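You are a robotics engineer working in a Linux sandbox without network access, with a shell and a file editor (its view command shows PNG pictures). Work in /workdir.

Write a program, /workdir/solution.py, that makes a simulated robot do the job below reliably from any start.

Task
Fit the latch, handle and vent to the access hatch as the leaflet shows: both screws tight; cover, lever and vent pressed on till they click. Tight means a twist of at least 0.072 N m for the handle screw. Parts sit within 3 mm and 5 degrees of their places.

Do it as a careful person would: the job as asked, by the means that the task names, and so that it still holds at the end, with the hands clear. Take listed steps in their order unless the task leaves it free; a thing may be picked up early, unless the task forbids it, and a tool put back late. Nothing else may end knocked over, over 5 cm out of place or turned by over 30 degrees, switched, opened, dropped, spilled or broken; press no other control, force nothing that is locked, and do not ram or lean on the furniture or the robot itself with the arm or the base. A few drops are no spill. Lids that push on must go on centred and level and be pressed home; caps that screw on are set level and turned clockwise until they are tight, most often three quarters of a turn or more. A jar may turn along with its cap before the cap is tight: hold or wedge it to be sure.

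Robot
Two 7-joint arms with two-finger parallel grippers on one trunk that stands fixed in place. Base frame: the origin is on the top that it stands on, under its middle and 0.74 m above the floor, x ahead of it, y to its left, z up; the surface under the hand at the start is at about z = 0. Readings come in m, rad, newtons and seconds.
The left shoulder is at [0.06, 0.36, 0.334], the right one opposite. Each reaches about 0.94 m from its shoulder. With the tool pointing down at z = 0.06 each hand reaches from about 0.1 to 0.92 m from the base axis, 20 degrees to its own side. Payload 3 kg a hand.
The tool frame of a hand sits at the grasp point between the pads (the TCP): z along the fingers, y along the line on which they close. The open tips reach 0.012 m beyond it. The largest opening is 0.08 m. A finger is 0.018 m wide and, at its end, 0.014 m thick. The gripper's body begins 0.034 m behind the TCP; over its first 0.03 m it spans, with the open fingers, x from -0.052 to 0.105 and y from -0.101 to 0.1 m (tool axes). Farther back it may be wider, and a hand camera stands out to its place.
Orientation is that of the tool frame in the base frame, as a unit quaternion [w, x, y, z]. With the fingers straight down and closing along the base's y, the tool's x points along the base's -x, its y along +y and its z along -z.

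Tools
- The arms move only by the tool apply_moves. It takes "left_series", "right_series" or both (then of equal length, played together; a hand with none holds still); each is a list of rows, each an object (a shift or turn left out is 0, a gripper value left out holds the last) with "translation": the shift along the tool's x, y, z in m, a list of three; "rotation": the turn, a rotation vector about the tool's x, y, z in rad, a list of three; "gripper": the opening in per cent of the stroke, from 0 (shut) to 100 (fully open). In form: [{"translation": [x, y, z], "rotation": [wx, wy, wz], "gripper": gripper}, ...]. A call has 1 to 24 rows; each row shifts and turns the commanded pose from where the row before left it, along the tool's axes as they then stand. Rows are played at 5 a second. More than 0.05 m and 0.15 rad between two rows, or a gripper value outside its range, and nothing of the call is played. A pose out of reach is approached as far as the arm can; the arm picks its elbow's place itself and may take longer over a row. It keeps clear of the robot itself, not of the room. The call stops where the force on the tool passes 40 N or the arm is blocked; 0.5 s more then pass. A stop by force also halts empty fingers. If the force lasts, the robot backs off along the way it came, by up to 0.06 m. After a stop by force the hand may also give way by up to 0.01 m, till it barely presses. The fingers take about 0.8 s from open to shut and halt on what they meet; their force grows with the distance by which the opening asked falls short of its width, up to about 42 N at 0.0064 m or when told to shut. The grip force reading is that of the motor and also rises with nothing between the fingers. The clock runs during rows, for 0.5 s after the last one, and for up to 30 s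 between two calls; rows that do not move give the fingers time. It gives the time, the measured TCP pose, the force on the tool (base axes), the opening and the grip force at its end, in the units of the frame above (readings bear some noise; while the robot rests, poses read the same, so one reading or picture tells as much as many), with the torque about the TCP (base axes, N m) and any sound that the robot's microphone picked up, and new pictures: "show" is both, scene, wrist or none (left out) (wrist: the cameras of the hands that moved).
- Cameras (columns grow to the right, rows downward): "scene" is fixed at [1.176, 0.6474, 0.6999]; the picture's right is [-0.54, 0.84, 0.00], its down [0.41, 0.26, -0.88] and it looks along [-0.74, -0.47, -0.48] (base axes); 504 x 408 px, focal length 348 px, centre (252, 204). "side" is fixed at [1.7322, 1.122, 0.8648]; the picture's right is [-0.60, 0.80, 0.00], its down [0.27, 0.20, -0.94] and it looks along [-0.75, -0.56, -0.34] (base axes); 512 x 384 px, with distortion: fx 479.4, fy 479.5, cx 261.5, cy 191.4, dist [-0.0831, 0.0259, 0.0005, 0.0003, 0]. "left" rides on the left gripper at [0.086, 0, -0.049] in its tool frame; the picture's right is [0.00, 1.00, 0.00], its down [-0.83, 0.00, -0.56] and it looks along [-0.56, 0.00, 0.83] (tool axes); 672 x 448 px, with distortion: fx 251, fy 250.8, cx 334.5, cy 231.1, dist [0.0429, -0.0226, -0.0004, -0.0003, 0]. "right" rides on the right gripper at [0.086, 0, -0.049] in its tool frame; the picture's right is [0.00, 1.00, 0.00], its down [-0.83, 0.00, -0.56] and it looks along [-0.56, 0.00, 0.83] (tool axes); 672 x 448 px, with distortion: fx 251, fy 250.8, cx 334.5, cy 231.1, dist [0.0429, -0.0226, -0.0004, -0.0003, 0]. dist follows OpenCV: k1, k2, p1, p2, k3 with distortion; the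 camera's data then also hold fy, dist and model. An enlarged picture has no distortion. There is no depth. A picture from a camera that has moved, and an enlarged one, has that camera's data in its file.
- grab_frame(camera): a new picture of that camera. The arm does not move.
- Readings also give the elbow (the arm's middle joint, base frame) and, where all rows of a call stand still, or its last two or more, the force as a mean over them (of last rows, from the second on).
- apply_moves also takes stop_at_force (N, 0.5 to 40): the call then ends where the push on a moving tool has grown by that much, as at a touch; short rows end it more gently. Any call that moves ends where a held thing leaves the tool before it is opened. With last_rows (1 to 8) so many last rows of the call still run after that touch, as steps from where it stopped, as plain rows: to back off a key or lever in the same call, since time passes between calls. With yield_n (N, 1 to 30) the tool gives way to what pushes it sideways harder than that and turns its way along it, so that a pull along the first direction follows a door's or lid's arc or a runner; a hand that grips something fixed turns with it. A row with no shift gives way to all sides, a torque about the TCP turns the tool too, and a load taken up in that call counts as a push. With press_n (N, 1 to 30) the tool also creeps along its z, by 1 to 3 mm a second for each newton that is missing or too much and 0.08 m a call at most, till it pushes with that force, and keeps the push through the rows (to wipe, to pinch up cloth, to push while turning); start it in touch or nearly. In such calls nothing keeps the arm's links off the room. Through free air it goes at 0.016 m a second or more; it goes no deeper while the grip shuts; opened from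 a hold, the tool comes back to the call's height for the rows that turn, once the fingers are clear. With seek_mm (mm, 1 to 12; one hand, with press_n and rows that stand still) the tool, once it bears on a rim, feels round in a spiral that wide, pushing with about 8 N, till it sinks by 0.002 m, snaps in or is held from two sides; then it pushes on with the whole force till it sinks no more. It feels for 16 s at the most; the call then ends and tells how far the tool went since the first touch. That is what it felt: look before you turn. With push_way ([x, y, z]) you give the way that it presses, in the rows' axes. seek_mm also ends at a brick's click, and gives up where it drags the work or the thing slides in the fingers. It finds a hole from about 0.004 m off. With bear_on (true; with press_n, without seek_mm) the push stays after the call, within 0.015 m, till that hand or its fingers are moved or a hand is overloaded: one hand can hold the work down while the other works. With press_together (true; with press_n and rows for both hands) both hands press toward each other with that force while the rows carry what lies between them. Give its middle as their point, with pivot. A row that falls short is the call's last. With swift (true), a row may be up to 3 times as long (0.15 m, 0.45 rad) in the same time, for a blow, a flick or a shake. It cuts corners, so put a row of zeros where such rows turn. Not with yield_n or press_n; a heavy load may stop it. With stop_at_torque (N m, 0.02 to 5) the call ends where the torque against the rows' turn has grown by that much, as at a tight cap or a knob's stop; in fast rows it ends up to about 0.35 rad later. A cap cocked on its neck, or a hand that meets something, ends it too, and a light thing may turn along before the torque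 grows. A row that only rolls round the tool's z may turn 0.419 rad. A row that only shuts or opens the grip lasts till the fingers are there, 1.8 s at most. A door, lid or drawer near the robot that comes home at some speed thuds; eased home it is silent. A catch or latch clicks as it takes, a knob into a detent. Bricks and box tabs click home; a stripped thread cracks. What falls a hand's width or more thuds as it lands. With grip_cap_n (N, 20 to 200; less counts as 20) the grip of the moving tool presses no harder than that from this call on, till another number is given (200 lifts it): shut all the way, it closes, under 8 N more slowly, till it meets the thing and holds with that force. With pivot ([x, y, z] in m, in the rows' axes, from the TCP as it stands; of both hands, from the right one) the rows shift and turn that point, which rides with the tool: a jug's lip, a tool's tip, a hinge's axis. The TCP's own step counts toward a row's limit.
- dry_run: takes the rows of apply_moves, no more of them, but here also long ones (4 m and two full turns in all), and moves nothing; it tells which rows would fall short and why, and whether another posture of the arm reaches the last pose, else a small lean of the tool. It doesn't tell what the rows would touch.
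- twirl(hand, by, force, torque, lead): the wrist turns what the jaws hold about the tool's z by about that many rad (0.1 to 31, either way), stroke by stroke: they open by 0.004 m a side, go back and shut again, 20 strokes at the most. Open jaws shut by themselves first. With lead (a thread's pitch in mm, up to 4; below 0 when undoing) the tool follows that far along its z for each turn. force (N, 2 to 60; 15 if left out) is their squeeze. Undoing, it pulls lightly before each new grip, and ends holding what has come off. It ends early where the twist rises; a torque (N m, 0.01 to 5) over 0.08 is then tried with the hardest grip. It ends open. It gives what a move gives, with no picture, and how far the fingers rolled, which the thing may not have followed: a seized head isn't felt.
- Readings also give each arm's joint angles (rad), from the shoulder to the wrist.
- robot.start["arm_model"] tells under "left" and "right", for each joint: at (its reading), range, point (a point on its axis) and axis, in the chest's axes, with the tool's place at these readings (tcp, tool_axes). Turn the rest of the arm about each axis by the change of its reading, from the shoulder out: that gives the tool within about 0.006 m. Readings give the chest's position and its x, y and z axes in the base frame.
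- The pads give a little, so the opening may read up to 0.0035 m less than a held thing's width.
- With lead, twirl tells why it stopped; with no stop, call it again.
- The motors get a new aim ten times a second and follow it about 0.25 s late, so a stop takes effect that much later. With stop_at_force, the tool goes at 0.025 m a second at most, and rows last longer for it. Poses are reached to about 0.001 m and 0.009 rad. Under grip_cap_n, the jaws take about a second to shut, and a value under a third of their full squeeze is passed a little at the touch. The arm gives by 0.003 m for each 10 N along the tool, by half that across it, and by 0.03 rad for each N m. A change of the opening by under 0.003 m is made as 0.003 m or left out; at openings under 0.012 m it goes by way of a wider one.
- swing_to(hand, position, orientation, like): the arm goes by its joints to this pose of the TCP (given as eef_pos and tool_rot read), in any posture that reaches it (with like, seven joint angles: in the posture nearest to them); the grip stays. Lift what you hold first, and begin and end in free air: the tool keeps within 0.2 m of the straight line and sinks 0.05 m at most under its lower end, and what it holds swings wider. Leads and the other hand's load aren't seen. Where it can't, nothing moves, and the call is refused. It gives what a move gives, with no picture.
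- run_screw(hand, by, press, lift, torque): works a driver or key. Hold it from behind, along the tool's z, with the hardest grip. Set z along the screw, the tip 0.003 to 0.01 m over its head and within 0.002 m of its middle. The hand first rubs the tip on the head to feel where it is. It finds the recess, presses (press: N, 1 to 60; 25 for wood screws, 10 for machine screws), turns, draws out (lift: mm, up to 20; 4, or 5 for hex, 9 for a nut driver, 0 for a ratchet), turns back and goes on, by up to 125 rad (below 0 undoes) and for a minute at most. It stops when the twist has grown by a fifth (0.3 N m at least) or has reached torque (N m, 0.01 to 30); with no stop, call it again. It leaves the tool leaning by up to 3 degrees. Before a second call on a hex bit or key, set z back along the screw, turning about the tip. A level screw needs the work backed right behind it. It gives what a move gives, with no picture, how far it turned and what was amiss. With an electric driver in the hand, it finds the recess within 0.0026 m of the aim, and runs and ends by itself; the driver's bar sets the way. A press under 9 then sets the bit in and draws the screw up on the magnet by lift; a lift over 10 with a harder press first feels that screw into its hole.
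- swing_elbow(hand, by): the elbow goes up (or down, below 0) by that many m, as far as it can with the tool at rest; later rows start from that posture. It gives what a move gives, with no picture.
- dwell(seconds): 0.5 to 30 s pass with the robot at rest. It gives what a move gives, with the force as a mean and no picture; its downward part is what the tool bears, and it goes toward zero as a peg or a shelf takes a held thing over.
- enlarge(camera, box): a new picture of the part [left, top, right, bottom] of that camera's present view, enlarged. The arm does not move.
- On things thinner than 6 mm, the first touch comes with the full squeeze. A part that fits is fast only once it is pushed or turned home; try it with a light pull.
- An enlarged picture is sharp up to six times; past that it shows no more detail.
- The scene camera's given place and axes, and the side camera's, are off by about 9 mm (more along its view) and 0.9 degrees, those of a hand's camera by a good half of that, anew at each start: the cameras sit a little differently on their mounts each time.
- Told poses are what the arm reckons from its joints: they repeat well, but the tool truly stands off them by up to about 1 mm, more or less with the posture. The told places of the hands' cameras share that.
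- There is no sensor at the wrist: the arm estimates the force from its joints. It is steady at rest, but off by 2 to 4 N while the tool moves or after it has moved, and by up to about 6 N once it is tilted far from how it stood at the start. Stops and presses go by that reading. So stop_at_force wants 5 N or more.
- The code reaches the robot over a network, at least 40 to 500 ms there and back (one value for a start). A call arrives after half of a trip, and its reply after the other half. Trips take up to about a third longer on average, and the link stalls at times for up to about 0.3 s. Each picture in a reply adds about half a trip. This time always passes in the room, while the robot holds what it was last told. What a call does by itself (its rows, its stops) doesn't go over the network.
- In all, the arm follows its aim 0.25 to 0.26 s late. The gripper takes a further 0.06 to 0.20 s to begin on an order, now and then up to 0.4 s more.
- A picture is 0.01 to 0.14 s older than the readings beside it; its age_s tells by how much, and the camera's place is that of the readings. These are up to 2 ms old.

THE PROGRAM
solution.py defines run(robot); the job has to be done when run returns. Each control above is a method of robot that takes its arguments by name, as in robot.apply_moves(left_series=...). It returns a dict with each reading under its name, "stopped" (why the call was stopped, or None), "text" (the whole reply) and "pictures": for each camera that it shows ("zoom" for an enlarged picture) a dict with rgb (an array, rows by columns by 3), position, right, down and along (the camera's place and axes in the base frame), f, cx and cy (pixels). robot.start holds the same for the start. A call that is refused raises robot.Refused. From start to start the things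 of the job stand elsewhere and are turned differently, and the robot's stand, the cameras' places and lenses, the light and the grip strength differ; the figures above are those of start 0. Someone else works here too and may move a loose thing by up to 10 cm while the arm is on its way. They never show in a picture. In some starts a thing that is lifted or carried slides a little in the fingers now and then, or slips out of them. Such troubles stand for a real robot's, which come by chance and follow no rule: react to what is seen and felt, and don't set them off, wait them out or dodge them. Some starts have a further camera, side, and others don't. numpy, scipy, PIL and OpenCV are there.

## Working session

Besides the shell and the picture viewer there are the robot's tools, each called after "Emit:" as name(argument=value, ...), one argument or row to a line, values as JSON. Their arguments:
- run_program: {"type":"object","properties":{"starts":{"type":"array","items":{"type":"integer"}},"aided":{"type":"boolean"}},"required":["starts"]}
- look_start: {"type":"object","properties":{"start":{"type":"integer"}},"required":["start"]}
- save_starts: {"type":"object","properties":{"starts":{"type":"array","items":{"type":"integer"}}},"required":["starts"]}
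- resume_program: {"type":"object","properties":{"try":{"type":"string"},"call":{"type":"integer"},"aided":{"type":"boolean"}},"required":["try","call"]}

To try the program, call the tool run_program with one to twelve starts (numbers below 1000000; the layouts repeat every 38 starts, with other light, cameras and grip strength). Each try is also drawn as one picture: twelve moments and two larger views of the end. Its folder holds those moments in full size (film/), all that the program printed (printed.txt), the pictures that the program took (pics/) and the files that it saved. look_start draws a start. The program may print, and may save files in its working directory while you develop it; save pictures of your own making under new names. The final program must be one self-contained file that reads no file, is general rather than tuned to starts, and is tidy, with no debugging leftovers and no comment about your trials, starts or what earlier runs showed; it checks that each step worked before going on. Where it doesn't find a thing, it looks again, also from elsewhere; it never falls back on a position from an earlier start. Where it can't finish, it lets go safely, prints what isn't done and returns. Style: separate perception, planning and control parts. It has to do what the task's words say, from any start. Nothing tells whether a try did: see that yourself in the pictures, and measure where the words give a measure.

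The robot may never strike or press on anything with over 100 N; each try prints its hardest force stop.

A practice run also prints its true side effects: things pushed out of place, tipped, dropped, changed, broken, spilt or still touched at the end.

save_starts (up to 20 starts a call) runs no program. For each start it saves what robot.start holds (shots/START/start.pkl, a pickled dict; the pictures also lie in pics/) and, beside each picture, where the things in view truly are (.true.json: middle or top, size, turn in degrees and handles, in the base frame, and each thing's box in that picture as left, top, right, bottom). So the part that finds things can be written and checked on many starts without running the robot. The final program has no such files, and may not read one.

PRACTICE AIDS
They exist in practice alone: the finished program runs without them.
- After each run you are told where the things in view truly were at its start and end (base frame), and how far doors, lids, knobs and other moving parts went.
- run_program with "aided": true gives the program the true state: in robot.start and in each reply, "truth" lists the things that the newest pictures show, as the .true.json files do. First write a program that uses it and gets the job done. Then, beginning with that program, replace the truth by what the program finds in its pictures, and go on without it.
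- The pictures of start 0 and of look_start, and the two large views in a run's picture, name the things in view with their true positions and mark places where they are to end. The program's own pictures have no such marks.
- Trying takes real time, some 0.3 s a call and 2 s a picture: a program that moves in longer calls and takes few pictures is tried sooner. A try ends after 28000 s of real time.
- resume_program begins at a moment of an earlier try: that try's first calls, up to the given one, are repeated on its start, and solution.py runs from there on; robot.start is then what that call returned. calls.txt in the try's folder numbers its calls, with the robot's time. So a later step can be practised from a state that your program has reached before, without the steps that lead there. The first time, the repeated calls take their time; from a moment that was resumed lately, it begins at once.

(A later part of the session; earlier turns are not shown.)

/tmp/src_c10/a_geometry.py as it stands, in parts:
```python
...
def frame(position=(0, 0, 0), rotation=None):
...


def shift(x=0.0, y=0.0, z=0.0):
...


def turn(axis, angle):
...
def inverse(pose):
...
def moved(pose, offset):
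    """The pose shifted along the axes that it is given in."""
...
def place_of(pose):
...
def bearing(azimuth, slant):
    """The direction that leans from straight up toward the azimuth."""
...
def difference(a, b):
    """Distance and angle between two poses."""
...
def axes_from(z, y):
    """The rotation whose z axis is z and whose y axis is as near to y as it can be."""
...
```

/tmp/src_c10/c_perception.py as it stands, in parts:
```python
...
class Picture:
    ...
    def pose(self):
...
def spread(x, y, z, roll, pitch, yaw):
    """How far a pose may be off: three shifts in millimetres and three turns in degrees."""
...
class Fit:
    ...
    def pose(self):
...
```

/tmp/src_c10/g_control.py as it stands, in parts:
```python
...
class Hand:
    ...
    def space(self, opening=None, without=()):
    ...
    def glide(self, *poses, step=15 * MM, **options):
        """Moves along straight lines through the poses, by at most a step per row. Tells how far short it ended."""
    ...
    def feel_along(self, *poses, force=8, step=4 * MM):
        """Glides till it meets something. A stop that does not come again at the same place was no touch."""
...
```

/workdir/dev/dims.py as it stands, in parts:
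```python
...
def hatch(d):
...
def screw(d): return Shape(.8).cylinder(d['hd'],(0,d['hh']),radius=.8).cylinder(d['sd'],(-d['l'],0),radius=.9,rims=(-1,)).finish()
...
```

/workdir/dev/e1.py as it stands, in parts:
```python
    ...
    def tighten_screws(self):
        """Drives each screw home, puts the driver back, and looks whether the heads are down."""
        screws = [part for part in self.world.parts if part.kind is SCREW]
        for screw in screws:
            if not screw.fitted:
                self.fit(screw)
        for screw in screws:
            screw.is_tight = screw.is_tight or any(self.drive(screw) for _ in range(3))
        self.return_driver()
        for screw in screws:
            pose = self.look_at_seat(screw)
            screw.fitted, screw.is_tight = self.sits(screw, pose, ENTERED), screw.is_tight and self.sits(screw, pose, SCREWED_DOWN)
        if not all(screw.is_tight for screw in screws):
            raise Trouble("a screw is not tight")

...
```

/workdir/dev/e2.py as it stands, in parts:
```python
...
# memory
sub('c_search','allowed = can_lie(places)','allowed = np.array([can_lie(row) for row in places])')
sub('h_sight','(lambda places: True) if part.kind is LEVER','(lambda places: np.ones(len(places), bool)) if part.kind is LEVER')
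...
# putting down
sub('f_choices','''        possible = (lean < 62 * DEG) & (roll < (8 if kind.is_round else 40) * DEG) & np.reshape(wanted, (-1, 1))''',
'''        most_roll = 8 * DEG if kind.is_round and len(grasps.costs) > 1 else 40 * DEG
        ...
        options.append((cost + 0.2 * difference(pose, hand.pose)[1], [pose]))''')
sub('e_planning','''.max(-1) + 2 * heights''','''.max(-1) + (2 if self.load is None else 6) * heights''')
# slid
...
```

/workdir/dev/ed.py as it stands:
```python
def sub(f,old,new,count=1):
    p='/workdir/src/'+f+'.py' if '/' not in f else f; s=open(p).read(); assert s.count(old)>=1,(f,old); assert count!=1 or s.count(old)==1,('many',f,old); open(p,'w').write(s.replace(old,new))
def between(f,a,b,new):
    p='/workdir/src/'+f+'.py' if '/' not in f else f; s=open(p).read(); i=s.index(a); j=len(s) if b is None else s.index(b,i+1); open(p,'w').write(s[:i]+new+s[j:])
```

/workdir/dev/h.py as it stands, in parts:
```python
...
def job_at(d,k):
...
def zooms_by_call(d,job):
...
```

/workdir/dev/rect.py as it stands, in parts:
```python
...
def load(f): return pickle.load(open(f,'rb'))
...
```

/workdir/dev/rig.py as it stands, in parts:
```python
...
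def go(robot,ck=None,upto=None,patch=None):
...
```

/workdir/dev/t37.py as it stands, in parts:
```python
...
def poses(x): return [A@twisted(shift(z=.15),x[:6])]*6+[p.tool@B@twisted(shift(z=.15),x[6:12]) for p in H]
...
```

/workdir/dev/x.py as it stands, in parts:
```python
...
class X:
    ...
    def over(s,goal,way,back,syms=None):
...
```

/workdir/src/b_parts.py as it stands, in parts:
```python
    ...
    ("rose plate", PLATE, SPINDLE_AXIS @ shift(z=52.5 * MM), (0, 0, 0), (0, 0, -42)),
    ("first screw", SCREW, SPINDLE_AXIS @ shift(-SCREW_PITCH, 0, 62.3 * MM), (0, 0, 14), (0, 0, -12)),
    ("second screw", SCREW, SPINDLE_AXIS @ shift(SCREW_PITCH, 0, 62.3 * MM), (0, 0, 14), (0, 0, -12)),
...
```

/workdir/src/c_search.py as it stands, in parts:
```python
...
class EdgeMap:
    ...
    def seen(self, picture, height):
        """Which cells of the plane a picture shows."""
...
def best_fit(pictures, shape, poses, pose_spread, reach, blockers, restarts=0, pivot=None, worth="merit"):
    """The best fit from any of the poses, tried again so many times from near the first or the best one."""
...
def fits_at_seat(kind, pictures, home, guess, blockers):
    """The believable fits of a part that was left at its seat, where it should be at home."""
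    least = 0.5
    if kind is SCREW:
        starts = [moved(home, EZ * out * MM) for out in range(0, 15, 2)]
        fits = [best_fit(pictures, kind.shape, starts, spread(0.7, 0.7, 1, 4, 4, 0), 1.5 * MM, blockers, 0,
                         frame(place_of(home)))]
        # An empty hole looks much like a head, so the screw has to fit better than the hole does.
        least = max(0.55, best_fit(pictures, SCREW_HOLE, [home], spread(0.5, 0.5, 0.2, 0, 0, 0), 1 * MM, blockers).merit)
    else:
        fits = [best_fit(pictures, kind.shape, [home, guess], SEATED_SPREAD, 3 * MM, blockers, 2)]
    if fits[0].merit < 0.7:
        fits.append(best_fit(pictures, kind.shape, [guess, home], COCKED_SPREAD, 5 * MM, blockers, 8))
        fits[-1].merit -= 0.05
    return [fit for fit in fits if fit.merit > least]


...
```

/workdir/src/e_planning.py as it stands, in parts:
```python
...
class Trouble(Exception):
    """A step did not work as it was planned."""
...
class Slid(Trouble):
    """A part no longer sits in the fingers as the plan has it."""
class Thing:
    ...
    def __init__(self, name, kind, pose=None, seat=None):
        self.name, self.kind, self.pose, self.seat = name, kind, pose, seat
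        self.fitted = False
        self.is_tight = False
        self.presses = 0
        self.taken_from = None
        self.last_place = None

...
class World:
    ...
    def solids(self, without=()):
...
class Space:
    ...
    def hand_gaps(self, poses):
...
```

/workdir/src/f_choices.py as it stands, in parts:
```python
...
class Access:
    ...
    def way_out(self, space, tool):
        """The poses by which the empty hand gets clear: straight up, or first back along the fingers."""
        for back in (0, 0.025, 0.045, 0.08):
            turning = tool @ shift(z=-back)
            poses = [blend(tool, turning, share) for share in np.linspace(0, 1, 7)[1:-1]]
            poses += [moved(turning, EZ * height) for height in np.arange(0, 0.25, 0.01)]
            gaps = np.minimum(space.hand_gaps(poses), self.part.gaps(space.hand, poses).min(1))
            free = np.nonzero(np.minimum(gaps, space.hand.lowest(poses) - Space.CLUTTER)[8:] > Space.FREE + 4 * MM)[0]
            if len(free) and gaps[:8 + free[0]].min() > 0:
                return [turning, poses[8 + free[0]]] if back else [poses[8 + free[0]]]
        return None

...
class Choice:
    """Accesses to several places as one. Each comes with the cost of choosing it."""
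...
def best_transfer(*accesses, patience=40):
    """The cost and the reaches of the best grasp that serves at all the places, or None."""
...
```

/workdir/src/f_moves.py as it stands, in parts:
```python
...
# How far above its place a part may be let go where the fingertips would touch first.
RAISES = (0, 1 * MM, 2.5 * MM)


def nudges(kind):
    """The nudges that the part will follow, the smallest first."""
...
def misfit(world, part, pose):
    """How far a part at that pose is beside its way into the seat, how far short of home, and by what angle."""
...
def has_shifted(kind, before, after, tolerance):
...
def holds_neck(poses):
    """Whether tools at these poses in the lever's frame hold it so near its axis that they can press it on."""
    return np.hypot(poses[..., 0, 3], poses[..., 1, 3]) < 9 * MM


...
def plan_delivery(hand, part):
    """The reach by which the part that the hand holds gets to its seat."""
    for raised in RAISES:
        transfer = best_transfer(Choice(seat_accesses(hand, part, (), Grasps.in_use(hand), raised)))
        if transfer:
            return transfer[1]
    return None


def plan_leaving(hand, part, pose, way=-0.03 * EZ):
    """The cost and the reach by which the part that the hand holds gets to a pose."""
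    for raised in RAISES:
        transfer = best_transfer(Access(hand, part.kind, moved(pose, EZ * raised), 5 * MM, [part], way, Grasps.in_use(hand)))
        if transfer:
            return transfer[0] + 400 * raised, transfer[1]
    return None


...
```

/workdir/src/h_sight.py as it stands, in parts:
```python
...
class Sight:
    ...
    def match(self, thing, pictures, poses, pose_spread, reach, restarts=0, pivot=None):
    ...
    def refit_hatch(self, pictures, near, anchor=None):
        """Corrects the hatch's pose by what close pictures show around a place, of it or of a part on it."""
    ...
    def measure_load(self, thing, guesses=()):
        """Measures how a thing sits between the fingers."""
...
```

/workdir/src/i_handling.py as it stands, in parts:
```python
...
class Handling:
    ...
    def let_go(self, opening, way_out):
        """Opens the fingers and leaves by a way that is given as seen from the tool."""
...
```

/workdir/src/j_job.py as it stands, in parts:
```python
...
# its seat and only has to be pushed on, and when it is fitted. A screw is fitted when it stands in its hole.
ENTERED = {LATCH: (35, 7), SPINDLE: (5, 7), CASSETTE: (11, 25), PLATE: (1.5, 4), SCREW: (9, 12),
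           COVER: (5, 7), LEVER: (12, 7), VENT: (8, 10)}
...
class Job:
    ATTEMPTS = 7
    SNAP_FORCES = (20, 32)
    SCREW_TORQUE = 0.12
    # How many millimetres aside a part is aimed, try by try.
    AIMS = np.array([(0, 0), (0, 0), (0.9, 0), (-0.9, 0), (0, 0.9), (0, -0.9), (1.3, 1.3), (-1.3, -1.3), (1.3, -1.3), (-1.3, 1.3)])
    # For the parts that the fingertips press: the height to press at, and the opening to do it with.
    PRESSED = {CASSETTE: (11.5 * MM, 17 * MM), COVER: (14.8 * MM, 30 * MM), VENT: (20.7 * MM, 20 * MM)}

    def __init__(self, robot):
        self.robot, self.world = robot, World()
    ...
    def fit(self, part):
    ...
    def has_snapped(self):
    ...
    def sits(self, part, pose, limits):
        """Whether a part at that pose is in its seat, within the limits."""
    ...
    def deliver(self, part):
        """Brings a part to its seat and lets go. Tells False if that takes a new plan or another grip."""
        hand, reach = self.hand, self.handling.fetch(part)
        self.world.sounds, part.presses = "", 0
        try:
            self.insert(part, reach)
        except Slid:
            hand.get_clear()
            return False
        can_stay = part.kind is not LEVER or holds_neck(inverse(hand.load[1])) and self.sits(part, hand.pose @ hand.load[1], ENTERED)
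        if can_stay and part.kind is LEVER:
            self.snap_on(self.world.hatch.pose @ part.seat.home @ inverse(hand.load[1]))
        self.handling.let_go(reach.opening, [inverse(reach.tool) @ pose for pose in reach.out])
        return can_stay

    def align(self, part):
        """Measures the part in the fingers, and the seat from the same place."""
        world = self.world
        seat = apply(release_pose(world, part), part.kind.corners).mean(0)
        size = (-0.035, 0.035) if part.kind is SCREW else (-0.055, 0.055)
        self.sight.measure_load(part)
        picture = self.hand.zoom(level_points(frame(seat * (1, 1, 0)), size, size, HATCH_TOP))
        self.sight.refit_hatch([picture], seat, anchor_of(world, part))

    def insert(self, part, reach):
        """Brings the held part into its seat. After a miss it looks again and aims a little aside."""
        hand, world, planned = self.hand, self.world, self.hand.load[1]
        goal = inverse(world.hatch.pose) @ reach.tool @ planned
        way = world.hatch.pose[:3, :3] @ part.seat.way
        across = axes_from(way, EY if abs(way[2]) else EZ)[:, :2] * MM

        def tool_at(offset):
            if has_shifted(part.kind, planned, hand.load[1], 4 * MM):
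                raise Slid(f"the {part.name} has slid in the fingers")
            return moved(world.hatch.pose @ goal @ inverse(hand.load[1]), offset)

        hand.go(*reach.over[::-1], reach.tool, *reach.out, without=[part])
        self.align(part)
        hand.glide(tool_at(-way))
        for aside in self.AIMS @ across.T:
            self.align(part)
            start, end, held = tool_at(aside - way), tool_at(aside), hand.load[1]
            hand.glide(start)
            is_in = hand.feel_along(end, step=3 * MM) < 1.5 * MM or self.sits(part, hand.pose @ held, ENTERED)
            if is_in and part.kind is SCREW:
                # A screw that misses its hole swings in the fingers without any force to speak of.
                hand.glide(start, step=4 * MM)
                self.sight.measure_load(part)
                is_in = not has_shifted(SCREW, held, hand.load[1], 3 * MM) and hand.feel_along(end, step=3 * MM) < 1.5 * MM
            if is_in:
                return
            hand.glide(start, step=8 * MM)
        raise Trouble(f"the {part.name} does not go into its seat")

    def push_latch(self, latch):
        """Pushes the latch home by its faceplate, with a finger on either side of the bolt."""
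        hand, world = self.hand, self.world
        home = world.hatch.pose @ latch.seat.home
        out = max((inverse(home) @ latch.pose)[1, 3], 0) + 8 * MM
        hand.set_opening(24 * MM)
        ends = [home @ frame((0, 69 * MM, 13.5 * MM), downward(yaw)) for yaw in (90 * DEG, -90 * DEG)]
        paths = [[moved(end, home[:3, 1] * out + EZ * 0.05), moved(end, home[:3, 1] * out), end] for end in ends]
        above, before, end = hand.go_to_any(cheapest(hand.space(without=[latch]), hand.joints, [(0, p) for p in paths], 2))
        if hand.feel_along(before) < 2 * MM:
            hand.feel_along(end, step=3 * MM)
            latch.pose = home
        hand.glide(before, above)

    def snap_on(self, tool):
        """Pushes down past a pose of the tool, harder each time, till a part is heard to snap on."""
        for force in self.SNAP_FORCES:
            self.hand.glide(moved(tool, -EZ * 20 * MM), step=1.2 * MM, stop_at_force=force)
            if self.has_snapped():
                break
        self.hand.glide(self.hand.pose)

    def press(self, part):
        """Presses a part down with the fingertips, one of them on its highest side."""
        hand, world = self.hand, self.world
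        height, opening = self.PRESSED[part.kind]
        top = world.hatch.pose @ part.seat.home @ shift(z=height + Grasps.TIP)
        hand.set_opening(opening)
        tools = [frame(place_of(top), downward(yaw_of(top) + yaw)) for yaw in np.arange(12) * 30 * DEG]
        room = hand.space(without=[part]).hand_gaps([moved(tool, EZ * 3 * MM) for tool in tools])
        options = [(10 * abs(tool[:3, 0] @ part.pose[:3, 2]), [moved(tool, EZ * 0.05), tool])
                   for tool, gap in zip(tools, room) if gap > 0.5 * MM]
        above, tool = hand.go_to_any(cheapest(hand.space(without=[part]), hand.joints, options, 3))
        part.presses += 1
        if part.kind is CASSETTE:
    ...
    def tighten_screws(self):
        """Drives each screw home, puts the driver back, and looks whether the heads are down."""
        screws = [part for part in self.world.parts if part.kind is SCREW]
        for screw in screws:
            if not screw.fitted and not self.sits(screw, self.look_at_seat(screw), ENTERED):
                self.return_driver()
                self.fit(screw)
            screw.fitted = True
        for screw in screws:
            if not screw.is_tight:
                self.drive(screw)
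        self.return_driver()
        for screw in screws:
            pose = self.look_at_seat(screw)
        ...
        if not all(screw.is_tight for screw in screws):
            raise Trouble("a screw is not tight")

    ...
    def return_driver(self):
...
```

```bash
cd /workdir; cat src/c_perception.py
```

```text
# ======================================================================================
# Perception: pictures and model matching
# ======================================================================================

class Picture:
    """A picture without distortion. Its true place is the told one times the mount's error."""

    def __init__(self, data, mount=None):
        self.rgb = np.ascontiguousarray(data["rgb"])
        self.focal, self.centre = data["f"], np.array([data["cx"], data["cy"]])
        if "dist" in data:
            matrix = np.array([[data["f"], 0, data["cx"]], [0, data["fy"], data["cy"]], [0, 0, 1]])
            plain = np.array([[data["f"], 0, data["cx"]], [0, data["f"], data["cy"]], [0, 0, 1]])
            self.rgb = cv2.undistort(self.rgb, matrix, np.array(data["dist"], float), None, plain)
        self.centre = self.centre - 0.5
        axes = Rotation.from_matrix(np.column_stack([data["right"], data["down"], data["along"]])).as_matrix()
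        self.told = frame(data["position"], axes)
        self.mount = np.eye(4) if mount is None else mount
        self.size = np.array(self.rgb.shape[1::-1])
        self.in_the_way = []
        self.tones = cv2.GaussianBlur(tones_of(self.rgb), (0, 0), 0.7)

    @property
    def pose(self):
        return self.told @ self.mount

    def edges(self):
        return edge_pixels(self)

    def project(self, points, pose=None):
        local = apply(inverse(self.pose if pose is None else pose), points)
        depth = np.maximum(local[..., 2], 1e-3)
        return self.centre + self.focal * local[..., :2] / depth[..., None], depth

    def shows(self, pixels, margin=3):
        return np.all((pixels > margin) & (pixels < self.size - 1 - margin), -1)

    def ray(self, pixels):
        pixels = np.asarray(pixels, float)
        local = np.concatenate([(pixels - self.centre) / self.focal, np.ones(pixels.shape[:-1] + (1,))], -1)
        return unit(local) @ self.pose[:3, :3].T


def tones_of(rgb):
    """Brightness and two hues on a logarithmic scale, so that steps do not depend on the light."""
    log = np.log(rgb.astype(np.float32) + 12)
    mixing = np.array([[0.3, 0.5, 0.2], [1, 0, -1], [-0.5, 1, -0.5]], np.float32)
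    return log @ mixing.T


def sample(image, pixels):
    """The image's values at an array of pixels (..., 2)."""
    shape = pixels.shape[:-1]
    points = pixels.reshape(-1, 2).astype(np.float32)
    width = 1024
    padded = np.zeros((-(-max(len(points), 1) // width) * width, 2), np.float32)
    padded[:len(points)] = points
    values = cv2.remap(image, padded.reshape(-1, width, 2), None, cv2.INTER_LINEAR, borderMode=cv2.BORDER_REPLICATE)
    return values.reshape((-1,) + image.shape[2:])[:len(points)].reshape(shape + image.shape[2:])


def hidden(points, eye, solids, grow=0.0):
    """Which points are hidden from the eye. Unless it is grown, a solid does not hide what lies in it."""
    blocked = np.zeros(len(points), bool)
    if not len(points):
        return blocked
    middle = points.mean(0)
    spread = np.linalg.norm(points - middle, axis=1).max()
    sight = eye - middle
    for is_round, pose, half in solids:
        offset = pose[:3, 3] - middle
        nearest = np.clip(offset @ sight / (sight @ sight), 0, 1) * sight
        if np.linalg.norm(offset - nearest) > spread + np.linalg.norm(half) + grow:
            continue
        start = (points - pose[:3, 3]) @ pose[:3, :3]
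        way = (eye - points) @ pose[:3, :3]
        way[np.abs(way) < 1e-9] = 1e-9
        size = half + grow
        ends = np.sort([(-size - start) / way, (size - start) / way], 0)
        enter, leave = ends[0].max(1), ends[1].min(1)
        if is_round:
            a, b = np.sum(way[:, :2] ** 2, 1), np.sum(start[:, :2] * way[:, :2], 1)
            root = np.sqrt(np.maximum(b * b - a * (np.sum(start[:, :2] ** 2, 1) - size[0] ** 2), 0))
            enter, leave = np.maximum(enter, (-b - root) / a), np.minimum(leave, (-b + root) / a)
        crossing = (enter < leave) & (leave > 0) & (enter < 1)
        blocked |= crossing if grow else crossing & ~is_inside(is_round, half + 0.3 * MM, start)
    return blocked


def visible_edges(shape, eye):
    """The edge points seen from an eye in the shape's frame: points, tangents, darker sides, weights."""
    points, tangents, first, second, darker, radius, weights = shape.columns()
    sight = unit(eye - points)
    facing_first, facing_second = np.sum(sight * first, 1), np.sum(sight * second, 1)
    outline = facing_first * facing_second < 0
    across = unit(np.cross(tangents, sight))
    across *= np.sign(np.sum(across * (first + second), 1))[:, None]
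    points = points + radius[:, None] * np.where(outline[:, None], across, unit(first + second))
    crease = np.select([radius < 1.1 * MM, radius < 2.2 * MM], [1.0, 0.3], 0.0)
    weights = weights * np.where(outline, 1.0, crease * (facing_first > 0.12) * (facing_second > 0))
    weights = weights * np.linalg.norm(np.cross(tangents, sight), axis=1)
    keep = weights > 0.05
    keep[keep] = ~hidden(points[keep], eye, shape.solids)
    return points[keep], tangents[keep], darker[keep], weights[keep]


class EdgeMatches:
    """For each edge point of a shape that a picture shows, the picture's edges near it."""

    FAINT = 0.022

    def __init__(self, picture, camera, shape, pose, reach, blockers):
        eye = camera[:3, 3]
        points, tangents, darker, weights = visible_edges(shape, apply(inverse(pose), eye))
        points, tangents, darker = apply(pose, points), tangents @ pose[:3, :3].T, darker @ pose[:3, :3].T
        pixels, depth = picture.project(points, camera)
        keep = picture.shows(pixels)
        keep[keep] = ~hidden(points[keep], eye, blockers, -0.5 * MM)
        keep[keep] = ~hidden(points[keep], eye, picture.in_the_way, 0.8 * MM)
        self.share = weights[keep].sum() / max(weights.sum(), 1e-9)
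        self.points, self.weights, self.pixels = points[keep], weights[keep], pixels[keep]
        self.scale = picture.focal / (np.median(depth[keep]) if keep.any() else 1.0)
        along = unit(picture.project(self.points + tangents[keep] * 1e-4, camera)[0] - self.pixels)
        self.normals = along[:, ::-1] * (-1, 1)
        toward_dark = picture.project(self.points + darker[keep] * 1e-4, camera)[0] - self.pixels
        polarity = np.sign(np.sum(toward_dark * self.normals, 1)) * np.any(darker[keep] != 0, 1)
        axial = -np.sum(self.normals * (self.pixels - picture.centre), 1) / picture.focal
        self.slopes = np.column_stack([self.normals, axial]) @ camera[:3, :3].T * (picture.focal / depth[keep])[:, None]
        self.find_edges(picture, along, polarity, max(reach * self.scale, 3.0),
                        np.clip(shape.spacing * self.scale / 4, 0.7, 3.0))

    def find_edges(self, picture, along, polarity, reach, width):
        steps = np.arange(-math.ceil(reach) - 2, math.ceil(reach) + 3, dtype=float)
        lines = self.pixels[:, None] + steps[:, None] * self.normals[:, None]
        profile = sum(sample(picture.tones, lines + side * width * along[:, None]) for side in (-1, 0, 1)) / 3
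        slope = (profile[:, 2:] - profile[:, :-2]) / 2
        strength = np.linalg.norm(slope, axis=2)
        strength[slope[:, :, 0] * polarity[:, None] > 0] = 0
        before, peak, after = strength[:, :-2], strength[:, 1:-1], strength[:, 2:]
        is_peak = (peak > before) & (peak >= after) & picture.shows(lines[:, 2:-2], 1)
        self.offsets = steps[2:-2] + np.where(is_peak, (before - after) / np.minimum(
            2 * (before + after - 2 * peak), -1e-9), 0)
        self.strength = np.where(is_peak, peak, 0)
        self.belief = self.strength ** 2 / (self.strength ** 2 + self.FAINT ** 2)

    def pull(self, expected, blur):
        """Where each point's edge most likely lies, and how sure that is."""
        near = self.belief * np.exp(-0.5 * ((self.offsets - expected[:, None]) / blur) ** 2)
        votes = near * np.sqrt(self.strength) + 1e-12
        best = near.max(1)
        return np.sum(votes * self.offsets, 1) / votes.sum(1), best / (best + 0.15)

    def support(self, blur):
        """The weighted count of the points that have an edge at their place, and of all points."""
        best = np.max(self.belief * np.exp(-0.5 * (self.offsets / blur) ** 2), 1)
        return float(best @ self.weights), float(self.weights.sum())


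def twist_slopes(matches, pivot):
    """How the matches' pixels move with a shift and a turn about the pivot, in the pivot's axes."""
    axes = pivot[:3, :3]
    return np.hstack([matches.slopes @ axes, np.cross(matches.points - pivot[:3, 3], matches.slopes) @ axes])


def twisted(pivot, twist):
    """The motion that a twist about the pivot stands for."""
    return pivot @ frame(twist[:3], rotation_of(twist[3:])) @ inverse(pivot)


def spread(x, y, z, roll, pitch, yaw):
    """How far a pose may be off: three shifts in millimetres and three turns in degrees."""
    return np.maximum([x * MM, y * MM, z * MM, roll * DEG, pitch * DEG, yaw * DEG], 1e-6)


class Fit:
    """Refines a shape's pose on pictures, and with mount_spread also the error of the camera's mount.

    The pose moves about the pivot, as far as its spread allows. Each place from which the
    pictures were taken may be off by what the arm's readings are.
    """

    ARM_ERROR = spread(0.4, 0.4, 0.4, 0.05, 0.05, 0.05)
    FINEST = 0.15 * MM
    # The edge points of one picture err together, so they count as no more than so many.
    INDEPENDENT = 16

    def __init__(self, pictures, shape, pose, pose_spread, reach, blockers=(), pivot=None, mount_spread=None, start=0):
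        self.pictures, self.shape, self.blockers, self.first_pose = pictures, shape, blockers, pose
        self.pivot = frame(apply(pose, shape.corners().mean(0))) if pivot is None else pivot
        places = [tuple(np.round(p.told[:3, 3] / (3 * MM))) for p in pictures]
        self.stations = [sorted(set(places)).index(place) for place in places]
        count = len(set(places))
        spreads = [pose_spread, np.full(6, 1e-6) if mount_spread is None else mount_spread]
        self.stiffness = np.concatenate(spreads + [self.ARM_ERROR if count > 1 else np.full(6, 1e-6)] * count) ** -2.0
        self.state = np.zeros(len(self.stiffness))
        self.state[:6] = start
        self.information = np.diag(self.stiffness)
        while reach > 0.5 * MM:
            self.improve(reach, reach / 2.5)
            reach /= 2.5
        self.improve(0.5 * MM, 0.4 * MM)
        final = self.matches(1 * MM)
        counts = np.array([m.support(max(1.0, 0.35 * MM * m.scale)) for m in final])
        found, self.count = counts.sum(0)
        self.score, self.evidence = found / max(self.count, 8), found - 0.5 * self.count
        self.share = max(m.share for m in final)
        self.merit = self.score * min(1.0, 0.4 + self.share)

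    @property
    def pose(self):
        return rigid(twisted(self.pivot, self.state[:6]) @ self.first_pose)

    @property
    def mount_change(self):
        return twisted(np.eye(4), self.state[6:12])

    def camera(self, index):
        own = self.state[12 + 6 * self.stations[index]:][:6]
        return self.pictures[index].pose @ self.mount_change @ twisted(np.eye(4), own)

    def matches(self, reach):
        return [EdgeMatches(p, self.camera(i), self.shape, self.pose, reach, self.blockers)
                for i, p in enumerate(self.pictures)]

    def improve(self, reach, next_reach):
        matches = self.matches(reach)
        slopes = []
        for i, m in enumerate(matches):
            rows = np.zeros((len(m.points), len(self.state)))
            rows[:, :6] = twist_slopes(m, moved(self.pivot, self.pivot[:3, :3] @ self.state[:3]))
            rows[:, 6:12] = rows[:, 12 + 6 * self.stations[i]:][:, :6] = -twist_slopes(m, self.camera(i))
            slopes.append(rows)
        step = np.zeros(len(self.state))
        for blur in np.geomspace(reach / 2, max(next_reach / 2.5, self.FINEST), 5):
            self.information, pull = np.diag(self.stiffness), -self.stiffness * self.state
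            for m, rows in zip(matches, slopes):
                width = max(blur * m.scale, 1.0)
                target, sure = m.pull(rows @ step, width)
                weights = sure * m.weights * min(1.0, self.INDEPENDENT / max(m.weights.sum(), 1)) / (0.6 * width) ** 2
                self.information += rows.T @ (rows * weights[:, None])
                pull += rows.T @ (weights * target)
            step = np.linalg.solve(self.information, pull)
        self.state += step
```

```bash
cd /workdir/dev; cat t50.py; echo ----; cat t49.py; echo ---; cat lib.py; cat ../runs/033_start82/log.txt | awk '/STEP 6/,0' | cut -c1-170 | grep -v refit | head -90
```

```text
from h import *
d='/workdir/runs/033_start82'; job=job_at(d,7); Z=zooms_by_call(d,job)
calls=[int(l.split()[0]) for l in open(d+'/calls.txt') if 'enlarge' in l and l.split()[0].isdigit()]
cs=[c for c in calls if 355<c<380]; print(cs)
w=job.world; ims=[]
for c in (359,368,370,374,377,379):
    p=Z[c]; px,dep=p.project(apply(w.hatch.pose@SPINDLE_AXIS,np.array([[0,0,.065]])))
    r=0.045*p.focal/dep[0]; M=np.array([[250/r,0,250-px[0,0]*250/r],[0,250/r,250-px[0,1]*250/r]])
    im=cv2.warpAffine(p.rgb[...,::-1],M,(500,500),flags=cv2.INTER_CUBIC); cv2.putText(im,str(c),(4,14),0,.5,(0,255,255)); ims.append(im)
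cv2.imwrite('/workdir/pics/m.png',np.vstack([np.hstack(ims[:3]),np.hstack(ims[3:])]))
----
from h import *
import glob
for d in sorted(glob.glob('/workdir/runs/03[0-2]*')):
  for k in (6,7,8):
    if not os.path.exists(d+f'/my/ck_{k}.pkl'): continue
    try: job=job_at(d,k)
    except Exception as e: print(d,k,'ERR',e); continue
    n=job.robot.n; w=job.world
    calls=[int(l.split()[0]) for l in open(d+'/calls.txt') if 'enlarge' in l and l.split()[0].isdigit()]
    cs=[c for c in calls if c<=n][-2:]; Z=zooms_by_call(d,job); pics=[Z[c] for c in cs]
    for part in w.parts[4:6]:
        home=w.hatch.pose@part.seat.home
        blockers=w.solids([part])
        t0=time.time()
        fits=[best_fit(pics,SCREW.shape,[moved(home,EZ*o*MM)],spread(0.7,0.7,1,3,3,0),1.5*MM,blockers,0) for o in (0,2,4,6,8,10,12,14)]
        b=max(fits,key=lambda f:f.merit)
        hole=Shape(0.8).ring((0,0,0),6).cylinder(5,(-3,-2),drawn=False).finish()
        hf=best_fit(pics,hole,[home],spread(.5,.5,.2,0,0,0),1*MM,blockers)
        print(d[-11:],k,part.name[:3],' '.join('%.2f@%.1f'%(f.merit,misfit(w,part,f.pose)[1]/MM) for f in fits),'| best %.2f out %.1f sh %.2f'%(b.merit,misfit(w,part,b.pose)[1]/MM,b.share),'hole %.2f'%hf.score,len(b.pictures),'%.1fs'%(time.time()-t0))
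---
import glob as _g
for _f in sorted(_g.glob('/workdir/src/*.py')):
    exec(compile(open(_f).read(),_f,'exec'))
import pickle,json,time,os,sys
np.set_printoptions(precision=4, suppress=True, linewidth=170)
STEP 6 fit the second screw real 546
  #210 t405 60 confirm screw s0.78 sh1.00 d [0.9 1.0 -0.0][-0.1 -0.1 2.8]
  #210 t405 TAKE second screw lean 0 open 35  tcp [9.9 -0.0 -7.9]
  #212 t417 61 glance screw s0.80 sh1.00 d [0.2 0.1 -0.3][-0.0 -0.0 -0.1]
Trouble while trying to fit the second screw: the fingers missed the second screw.
  #222 t438 62 locate_hatch hatch s0.81 sh0.83 d [0.1 0.4 0.0][-0.0 -0.0 0.2]
  #226 t445 63 confirm screw s0.02 sh1.00 d [-9.8 8.0 -0.0][0.0 -0.0 179.9]
  #226 t445 64 confirm screw s0.02 sh1.00 d [0.2 -0.4 0.1][0.1 0.6 0.8]
  #236 t469 65 confirm screw s0.82 sh1.00 d [0.3 -0.5 0.0][-0.0 0.0 -0.7]
  #236 t469 TAKE second screw lean 0 open 35  tcp [9.9 -0.0 -7.9]
  #238 t478 66 glance screw s0.86 sh1.00 d [0.0 0.1 -0.2][-0.0 -0.0 0.0]
  #243 t490 67 measure_load screw s0.84 sh0.84 d [3.3 0.9 0.2][0.8 2.0 -0.1]
  #243 t490 68 measure_load screw s0.85 sh0.80 d [-0.0 -0.5 0.4][4.4 22.8 1.1]
  #243 t490 gap 24.8
  #245 t493 69 measure_load screw s0.81 sh0.81 d [3.0 0.3 0.7][5.2 -1.5 -0.2]
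  #245 t493 70 measure_load screw s0.82 sh0.81 d [0.5 -0.0 -0.2][-0.6 25.4 -1.9]
  #247 t495 71 measure_load screw s0.81 sh0.81 d [3.0 0.6 0.1][0.2 0.5 0.1]
  #247 t495 72 measure_load screw s0.82 sh0.80 d [0.5 -0.1 -0.1][0.9 36.0 -0.5]
  #249 t500 LETGO second screw lean 3 F [0.1 0.6 -0.1] at [72.7 48.1 61.1][103.0 -27.2 115.5]
  #256 t510 73 confirm screw s0.69 sh1.00 d [-1.0 0.6 -0.1][-0.1 -0.0 4.5]
  #256 t510 74 confirm screw s0.69 sh1.00 d [-0.9 0.9 -2.2][-0.8 2.6 4.1]
  #256 t510 TAKE second screw lean 46 open 17  tcp [8.7 0.0 5.6]
  #258 t516 75 glance screw s0.81 sh1.00 d [0.1 -0.1 -0.8][-0.0 -0.0 -0.3]
  #263 t525 76 measure_load screw s0.88 sh0.70 d [4.4 0.6 0.0][-1.1 -0.2 0.7]
  #263 t525 77 measure_load screw s0.87 sh0.70 d [5.4 0.0 0.7][-0.0 48.0 -0.0]
  #263 t525 gap 7.6
  #266 t533 78 measure_load screw s0.89 sh0.70 d [3.0 0.6 -0.0][-0.1 0.1 0.0]
  #266 t533 79 measure_load screw s0.89 sh0.70 d [5.4 0.0 0.7][0.0 48.0 -0.0]
  #269 t537 81 measure_load screw s0.86 sh0.73 d [3.4 0.7 -0.2][-0.5 3.8 0.1]
  #269 t537 82 measure_load screw s0.87 sh0.72 d [5.4 -0.1 0.3][0.6 47.9 0.2]
  #274 t543 84 measure_load screw s0.89 sh0.72 d [2.8 0.5 0.1][0.4 -2.0 -0.2]
  #274 t543 85 measure_load screw s0.89 sh0.72 d [5.4 -0.0 0.5][-0.0 47.9 -0.0]
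  #275 t546 LETGO second screw lean 34 F [-1.3 0.3 0.8] at [-42.0 38.5 76.1][0.3 -1.9 45.3]
  #282 t557 87 inspect screw s0.51 sh0.80 d [-0.6 0.1 2.2][-3.1 2.9 -0.0]
  #282 t557 88 inspect hole s0.50 sh1.00 d [0.1 0.3 0.1][-0.0 -0.0 -0.0]
  #282 t557 89 inspect screw s0.67 sh0.88 d [-2.5 -0.2 -6.3][-4.8 -12.6 -0.1]
Trouble while trying to fit the second screw: the second screw is 1.1 mm beside its seat, 7.7 mm out of it and 15 degrees askew.
  #286 t565 90 locate_hatch hatch s0.86 sh0.86 d [-0.6 0.5 0.0][0.0 -0.0 -0.1]
  #310 t609 91 review screw s0.57 sh0.94 d [0.6 0.5 0.0][-0.0 0.0 -2.1]
  #310 t609 92 review cover s0.59 sh1.00 d [0.1 -0.1 0.1][0.1 -0.3 -0.0]
  #310 t609 93 review lever s0.68 sh1.00 d [0.2 -0.1 -0.0][-0.3 -0.1 0.1]
  #310 t609 94 review vent s0.87 sh1.00 d [0.0 0.1 0.0][0.1 -0.0 -0.3]
  #314 t617 96 inspect screw s0.43 sh0.87 d [-0.5 -0.2 14.1][1.7 0.2 0.0]
  #314 t617 97 inspect hole s0.70 sh1.00 d [0.2 -0.2 0.0][0.0 -0.0 0.0]
  #314 t617 98 inspect screw s0.81 sh0.83 d [0.1 1.8 3.5][-2.0 2.1 -0.2]
  #318 t624 99 confirm screw s0.39 sh0.38 d [-0.6 2.4 0.1][0.0 0.0 -15.2]
  #318 t624 100 confirm screw s0.85 sh0.84 d [0.0 -0.1 0.1][-0.0 -0.3 0.2]
  #318 t624 TAKE second screw lean 8 open 17  tcp [0.4 -0.4 5.7]
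  #320 t628 101 glance screw s0.84 sh0.82 d [0.3 -0.2 0.6][0.0 0.0 0.8]
  #325 t637 102 measure_load screw s0.89 sh0.82 d [3.2 0.7 0.2][-0.9 -1.7 1.3]
  #325 t637 103 measure_load screw s0.89 sh0.81 d [4.1 0.0 -3.5][-0.2 47.4 0.1]
  #325 t637 gap 7.6
  #327 t640 104 measure_load screw s0.92 sh0.80 d [2.9 0.5 0.1][-0.3 -1.5 0.7]
  #327 t640 105 measure_load screw s0.91 sh0.80 d [4.2 0.0 -3.5][-0.1 48.2 0.0]
  #330 t644 107 measure_load screw s0.90 sh0.80 d [3.1 0.6 -0.1][0.1 0.8 -0.1]
  #330 t644 108 measure_load screw s0.89 sh0.80 d [4.2 -0.0 -3.7][0.0 49.0 0.1]
  #335 t650 110 measure_load screw s0.89 sh0.80 d [3.0 0.6 0.0][0.0 -0.2 -0.1]
  #335 t650 111 measure_load screw s0.89 sh0.80 d [4.2 0.0 -3.6][0.1 48.8 -0.1]
  #336 t653 LETGO second screw lean 6 F [1.1 0.4 0.7] at [-42.4 39.1 76.3][0.4 0.1 44.9]
  #343 t664 113 inspect screw s0.65 sh0.78 d [0.5 -1.1 3.6][-1.8 -0.9 0.0]
  #343 t664 114 inspect hole s0.46 sh1.00 d [0.3 -0.0 -0.0][0.0 -0.0 0.0]
  #343 t664 115 inspect screw s0.77 sh0.84 d [-0.5 -1.6 -9.2][7.2 4.1 0.0]
 ck 7 call 343
STEP 7 tighten the screws real 897
  #347 t671 116 take_driver driver s0.83 sh0.77 d [0.2 0.6 -0.4][-0.0 0.5 79.0]
  #347 t671 TAKE driver lean 0 open 62  tcp [0.0 0.0 195.0]
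  #350 t676 117 glance driver s0.88 sh0.92 d [0.3 0.1 -0.2][0.0 0.0 0.8]
  #355 t688 118 measure_load driver s0.81 sh0.91 d [-0.1 -0.7 -0.4][0.4 -0.2 0.2]
  #355 t688 gap 42.0
  #357 t690 119 measure_load driver s0.75 sh0.91 d [0.1 -0.2 -0.3][0.1 -0.1 0.3]
  #359 t693 120 glance screw s0.77 sh0.82 d [-0.5 -0.2 0.0][-0.1 -0.3 0.0]
  #360 t693 121 measure_load driver s0.75 sh0.91 d [-0.0 0.2 -0.0][-0.1 -0.0 -0.2]
  #362 t695 122 glance screw s0.84 sh0.62 d [0.1 0.1 0.0][-0.1 -0.1 0.0]
  #364 t723 REPLY the twist has grown heard: click | turned: 0.0 z 256.5 F [0.1 -0.6 -6.4]
  #370 t732 123 locate_hatch hatch s0.80 sh0.55 d [-1.7 -0.5 0.0][0.0 -0.0 0.7]
  #372 t735 124 measure_load driver s0.78 sh0.91 d [-0.1 0.0 -0.1][0.0 -0.1 0.0]
  #374 t737 125 glance screw s0.38 sh0.84 d [-1.5 -1.1 -0.0][0.1 -0.1 -0.0]
Trouble while trying to tighten the screws: the second screw is not where it was.
  #379 t744 126 locate_hatch hatch s0.79 sh0.60 d [0.1 0.1 0.0][0.0 -0.0 0.0]
Trouble while trying to tighten the screws: the arm can't reach the place.
  #383 t752 127 locate_hatch hatch s0.79 sh0.56 d [0.1 -0.2 0.0][0.0 0.0 0.0]
Trouble while trying to tighten the screws: the arm can't reach the place.
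  #387 t758 128 locate_hatch hatch s0.79 sh0.56 d [0.1 0.2 0.0][0.0 -0.0 -0.0]
Trouble while trying to tighten the screws: the arm can't reach the place.
  #391 t765 129 locate_hatch hatch s0.79 sh0.56 d [-0.0 0.0 0.0][0.0 0.0 0.0]
Trouble while trying to tighten the screws: the arm can't reach the place.
  #395 t772 130 locate_hatch hatch s0.79 sh0.55 d [-0.2 0.1 0.0][0.0 -0.0 0.0]
Trouble while trying to tighten the screws: the arm can't reach the place.
  #399 t779 131 locate_hatch hatch s0.80 sh0.56 d [0.2 -0.2 0.0][0.0 0.0 0.0]
Trouble while trying to tighten the screws: the arm can't reach the place.
```

```bash
cd /workdir; rm -rf /tmp/src_c11; cp -r src /tmp/src_c11; cat > dev/e3.py <<'EOF'
from ed import *
sub('b_parts','(0, 0, 14), (0, 0, -12))','(0, 0, 9.5), (0, 0, -20))',2)
between('c_search','    least = 0.5\n    if kind is SCREW:','    else:\n        fits = [best_fit(pictures, kind.shape, [home, guess]','''    least = 0.5
    if kind is SCREW:
        upright = [shift(z=out * MM) for out in range(0, 15, 2)]
        tipped = [shift(z=-5 * MM) @ turn(bearing(around * DEG, 90 * DEG), 11 * DEG) @ shift(z=(5 + out) * MM)
                  for around in range(0, 360, 60) for out in (5, 8.5, 12)]
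        fits = [best_fit(pictures, kind.shape, [home @ start for start in starts], spread(0.7, 0.7, 1, 4, 4, 0), 1.5 * MM,
                         blockers, 0, frame(place_of(home))) for starts in (upright, tipped)]
        fits[1].merit -= 0.05
        # An empty hole looks much like a head, so the screw has to fit better than the hole does.
        least = max(0.55, best_fit(pictures, SCREW_HOLE, [home], spread(0.5, 0.5, 0.2, 0, 0, 0), 1 * MM, blockers).merit)
''')
sub('c_search','    if fits[0].merit < 0.7:\n        fits.append(best_fit(pictures, kind.shape, [guess','    if max(fit.merit for fit in fits) < 0.7:\n        fits.append(best_fit(pictures, kind.shape, [guess')
sub('e_planning','        self.presses = 0\n','        self.presses = self.misses = 0\n')
sub('f_choices','''            gaps = np.minimum(space.hand_gaps(poses), self.part.gaps(space.hand, poses).min(1))
''','''            from_part = self.part.gaps(space.hand, poses).min(1)
            # Fingers that had to back out from under the part must be well clear of it before they rise.
            from_part[5:] -= 6 * MM * bool(back)
            gaps = np.minimum(space.hand_gaps(poses), from_part)
''')
sub('f_moves','''RAISES = (0, 1 * MM, 2.5 * MM)
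''','''RAISES = (0, 1 * MM, 2.5 * MM)
# A screw is led as deep into its hole as the fingertips allow, since it may tip over as it drops.
SCREW_RAISES = (-3.5 * MM, -2 * MM, -1 * MM, *RAISES, 4.5 * MM)
''')
sub('f_moves','''    for raised in RAISES:
        transfer = best_transfer(Choice(''','''    for raised in SCREW_RAISES if part.kind is SCREW else RAISES:
        transfer = best_transfer(Choice(''')
sub('f_moves','''hold it so near its axis that they can press it on."""
    return np.hypot(poses[..., 0, 3], poses[..., 1, 3]) < 9 * MM
''','''hold it by the neck from above, and so can press it on."""
    return (np.hypot(poses[..., 0, 3], poses[..., 1, 3]) < 9 * MM) & (poses[..., 2, 2] < -math.cos(25 * DEG))
''')
sub('f_moves','''def plan_leaving(''','''def still_serves(hand, part, reach, tool):
    """Whether a reach to a part's seat can be used with the tool at another pose, as the part is held by now."""
    distance, angle = difference(inverse(reach.held), inverse(hand.load[1]))
    return distance < 5 * MM and angle < 10 * DEG and hand.space(reach.opening, [part]).hand_gaps([tool])[0] > -1 * MM


def plan_leaving(''')
sub('j_job','SCREW: (9, 12),','SCREW: (8, 6.5),')
sub('j_job','SNAP_FORCES = (20, 32)','SNAP_FORCES = (20, 31, 37)')
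between('j_job','        can_stay = part.kind is not LEVER','    def align','''        is_lever = part.kind is LEVER
        if is_lever and holds_neck(inverse(hand.load[1])) and self.sits(part, hand.pose @ hand.load[1], ENTERED):
            self.snap_on(self.world.hatch.pose @ part.seat.home @ inverse(hand.load[1]))
        self.handling.let_go(reach.opening, [inverse(reach.tool) @ pose for pose in reach.out])
        return not is_lever or self.has_snapped()

''')
between('j_job','        hand, world, planned = self.hand','    def push_latch','''        hand, world = self.hand, self.world
        reach = reach._replace(held=hand.load[1])
        goal = inverse(world.hatch.pose) @ reach.tool @ reach.held
        way = world.hatch.pose[:3, :3] @ part.seat.way
        across = axes_from(way, EY if abs(way[2]) else EZ)[:, :2] * MM

        def aim():
            self.align(part)
            tool = world.hatch.pose @ goal @ inverse(hand.load[1])
            if not still_serves(hand, part, reach, tool):
                raise Slid(f"the {part.name} has slid in the fingers")
            end = moved(tool, across @ self.AIMS[part.misses % len(self.AIMS)])
            hand.glide(moved(end, -way))
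            return moved(end, -way), end

        hand.go(*reach.over[::-1], reach.tool, *reach.out, without=[part])
        aim()
        for _ in self.AIMS:
            (start, end), held = aim(), hand.load[1]
            is_in = hand.feel_along(end, step=3 * MM) < 1.5 * MM or self.sits(part, hand.pose @ held, ENTERED)
            if is_in and part.kind is SCREW:
                # A screw that misses its hole swings in the fingers without any force to speak of.
                hand.glide(start, step=4 * MM)
                self.sight.measure_load(part)
                is_in = not has_shifted(SCREW, held, hand.load[1], 3 * MM) and hand.feel_along(end, step=3 * MM) < 1.5 * MM
            if is_in:
                return
            part.misses += 1
            hand.glide(start, step=8 * MM)
        raise Trouble(f"the {part.name} does not go into its seat")

''')
between('j_job','            if not screw.fitted and not self.sits(screw','        for screw in screws:\n            if not screw.is_tight','''            if not screw.fitted:
                self.return_driver()
                self.fit(screw)
''')
EOF
cd dev; python3 e3.py; sed -n '/def insert/,/def push_latch/p' ../src/j_job.py; cat exp.py
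```

```text
    def insert(self, part, reach):
        """Brings the held part into its seat. After a miss it looks again and aims a little aside."""
        hand, world = self.hand, self.world
        reach = reach._replace(held=hand.load[1])
        goal = inverse(world.hatch.pose) @ reach.tool @ reach.held
        way = world.hatch.pose[:3, :3] @ part.seat.way
        across = axes_from(way, EY if abs(way[2]) else EZ)[:, :2] * MM

        def aim():
            self.align(part)
            tool = world.hatch.pose @ goal @ inverse(hand.load[1])
            if not still_serves(hand, part, reach, tool):
                raise Slid(f"the {part.name} has slid in the fingers")
            end = moved(tool, across @ self.AIMS[part.misses % len(self.AIMS)])
            hand.glide(moved(end, -way))
            return moved(end, -way), end

        hand.go(*reach.over[::-1], reach.tool, *reach.out, without=[part])
        aim()
        for _ in self.AIMS:
            (start, end), held = aim(), hand.load[1]
            is_in = hand.feel_along(end, step=3 * MM) < 1.5 * MM or self.sits(part, hand.pose @ held, ENTERED)
            if is_in and part.kind is SCREW:
                # A screw that misses its hole swings in the fingers without any force to speak of.
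                hand.glide(start, step=4 * MM)
                self.sight.measure_load(part)
                is_in = not has_shifted(SCREW, held, hand.load[1], 3 * MM) and hand.feel_along(end, step=3 * MM) < 1.5 * MM
            if is_in:
                return
            part.misses += 1
            hand.glide(start, step=8 * MM)
        raise Trouble(f"the {part.name} does not go into its seat")

    def push_latch(self, latch):
from rig import *
def run(robot): go(robot)
```

```bash
cd /workdir/dev; cat > t51.py <<'EOF'
from h import *
import glob,re
for d in sorted(glob.glob('/workdir/runs/03[1-9]*')):
  step=None; seen=set()
  calls=[int(l.split()[0]) for l in open(d+'/calls.txt') if 'enlarge' in l and l.split()[0].isdigit()]
  for l in open(d+'/log.txt'):
    m=re.match(r'STEP (\d+)',l)
    if m: step=int(m[1])
    m=re.match(r'\s+#(\d+) t\d+ \d+ inspect screw',l)
    if m and step in (5,6) and m[1] not in seen:
        seen.add(m[1]); n=int(m[1])
        try: job=job_at(d,step)
        except Exception as e: print(d,'ERR',e); continue
        w=job.world; Z=zooms_by_call(d,job); pics=[Z[c] for c in [c for c in calls if c<=n][-2:]]
        part=w.parts[step-1]; part.pose=home=w.hatch.pose@part.seat.home
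        try: job.sight.refit_hatch(pics,place_of(home),w.parts[3])
        except Trouble as e: print(d,n,e); continue
        home=part.pose; t0=time.time()
        fits=fits_at_seat(SCREW,pics,home,moved(home,EZ*.01),w.solids([part]))
        print(d[-11:],n,part.name[:3],' | '.join('m%.2f aside %.1f out %.1f tilt %.0f'%(f.merit,*np.array(misfit(w,part,f.pose))/(MM,MM,DEG)) for f in fits),'%.1fs'%(time.time()-t0),flush=True)
EOF
OMP_NUM_THREADS=1 python3 t51.py
```

```text
031_start84 227 fir m0.84 aside 0.6 out 5.3 tilt 1 | m0.65 aside 1.5 out 5.0 tilt 14 0.6s
031_start84 270 sec  0.7s
031_start84 274 sec  0.8s
031_start93 219 fir m0.77 aside 0.6 out 4.3 tilt 1 | m0.61 aside 0.8 out 5.1 tilt 13 0.5s
031_start93 252 fir m0.88 aside 0.7 out 5.3 tilt 0 | m0.71 aside 1.7 out 5.2 tilt 15 0.5s
031_start93 281 fir m0.83 aside 0.7 out 5.2 tilt 0 | m0.63 aside 1.0 out 4.4 tilt 12 0.5s
031_start93 333 sec m0.79 aside 0.6 out 5.5 tilt 1 0.5s
032_start81 221 fir m0.82 aside 0.5 out 5.1 tilt 0 | m0.62 aside 1.2 out 4.7 tilt 13 0.5s
/workdir/runs/032_start81 309 the rose plate is not where it was
032_start83 254 fir m0.62 aside 1.4 out 11.3 tilt 14 | m0.63 aside 0.7 out 10.5 tilt 15 0.9s
032_start83 263 fir m0.59 aside 0.6 out 8.8 tilt 15 | m0.64 aside 1.3 out 10.7 tilt 15 0.9s
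032_start83 294 fir m0.75 aside 0.4 out 4.4 tilt 2 0.6s
032_start83 402 sec  0.8s
032_start83 406 sec  0.8s
032_start84 206 fir m0.81 aside 0.3 out 5.0 tilt 1 0.6s
032_start84 263 sec m0.85 aside 0.4 out 5.5 tilt 0 | m0.63 aside 1.3 out 4.8 tilt 14 0.6s
033_start76 214 fir m0.81 aside 0.6 out 4.5 tilt 3 | m0.63 aside 2.0 out 5.0 tilt 19 0.6s
033_start76 370 sec  0.4s
033_start80 250 fir m0.82 aside 0.6 out 5.2 tilt 1 | m0.64 aside 1.7 out 5.2 tilt 15 0.6s
033_start80 299 sec m0.72 aside 1.9 out 11.6 tilt 13 0.6s
033_start80 307 sec m0.77 aside 1.6 out 12.1 tilt 14 0.6s
033_start80 336 sec m0.85 aside 0.7 out 5.5 tilt 0 | m0.69 aside 1.4 out 5.2 tilt 13 0.6s
033_start82 206 fir m0.78 aside 0.2 out 4.4 tilt 0 | m0.60 aside 0.7 out 5.2 tilt 11 0.6s
033_start82 282 sec m0.69 aside 1.7 out 11.5 tilt 14 | m0.65 aside 1.2 out 9.3 tilt 15 0.8s
033_start82 314 sec m0.78 aside 1.5 out 11.7 tilt 14 0.6s
033_start82 343 sec m0.65 aside 1.4 out 3.7 tilt 2 | m0.71 aside 0.6 out 5.0 tilt 9 0.6s
033_start86 208 fir m0.81 aside 0.4 out 4.6 tilt 4 | m0.60 aside 0.9 out 4.5 tilt 14 0.5s
033_start86 286 sec m0.84 aside 0.2 out 5.6 tilt 1 | m0.66 aside 1.6 out 4.5 tilt 16 0.6s
```

```bash
cd /workdir; grep -E "#3(5|6|7)[0-9] " runs/033_start76/log.txt | grep -v measure_load | cut -c1-150; cd dev; (OMP_NUM_THREADS=1 nohup python3 t25.py $(seq 0 2 37) > o1 2>&1 &) ; (OMP_NUM_THREADS=1 nohup python3 t25.py $(seq 1 2 37) > o2 2>&1 &)
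```

```text
  #351 t668 gap 7.8
  #355 t674 86 refit_hatch plate s0.73 sh0.79 d [0.4 -0.2 -0.0][0.0 -0.0 -0.0]
  #358 t676 89 refit_hatch plate s0.72 sh0.72 d [0.0 0.1 -0.0][0.0 -0.0 0.1]
  #363 t682 LETGO second screw lean 38 F [-2.2 -0.1 -1.4] at [-42.8 38.0 76.0][1.3 3.0 -45.0]
  #370 t692 92 refit_hatch plate s0.84 sh0.39 d [-0.4 0.1 -0.0][-0.0 -0.0 0.1]
  #370 t692 93 inspect screw s0.82 sh0.78 d [-0.5 0.1 5.3][0.4 0.1 0.0]
  #370 t692 94 inspect hole s0.55 sh1.00 d [0.1 -0.2 0.1][0.0 0.0 -0.0]
  #375 t700 95 take_driver driver s0.88 sh0.88 d [-0.3 0.5 0.0][-0.4 0.2 79.5]
  #375 t700 TAKE driver lean 0 open 62  tcp [0.0 0.0 195.0]
  #378 t703 96 glance driver s0.92 sh0.91 d [0.1 -0.1 -0.2][0.0 0.0 0.6]
```

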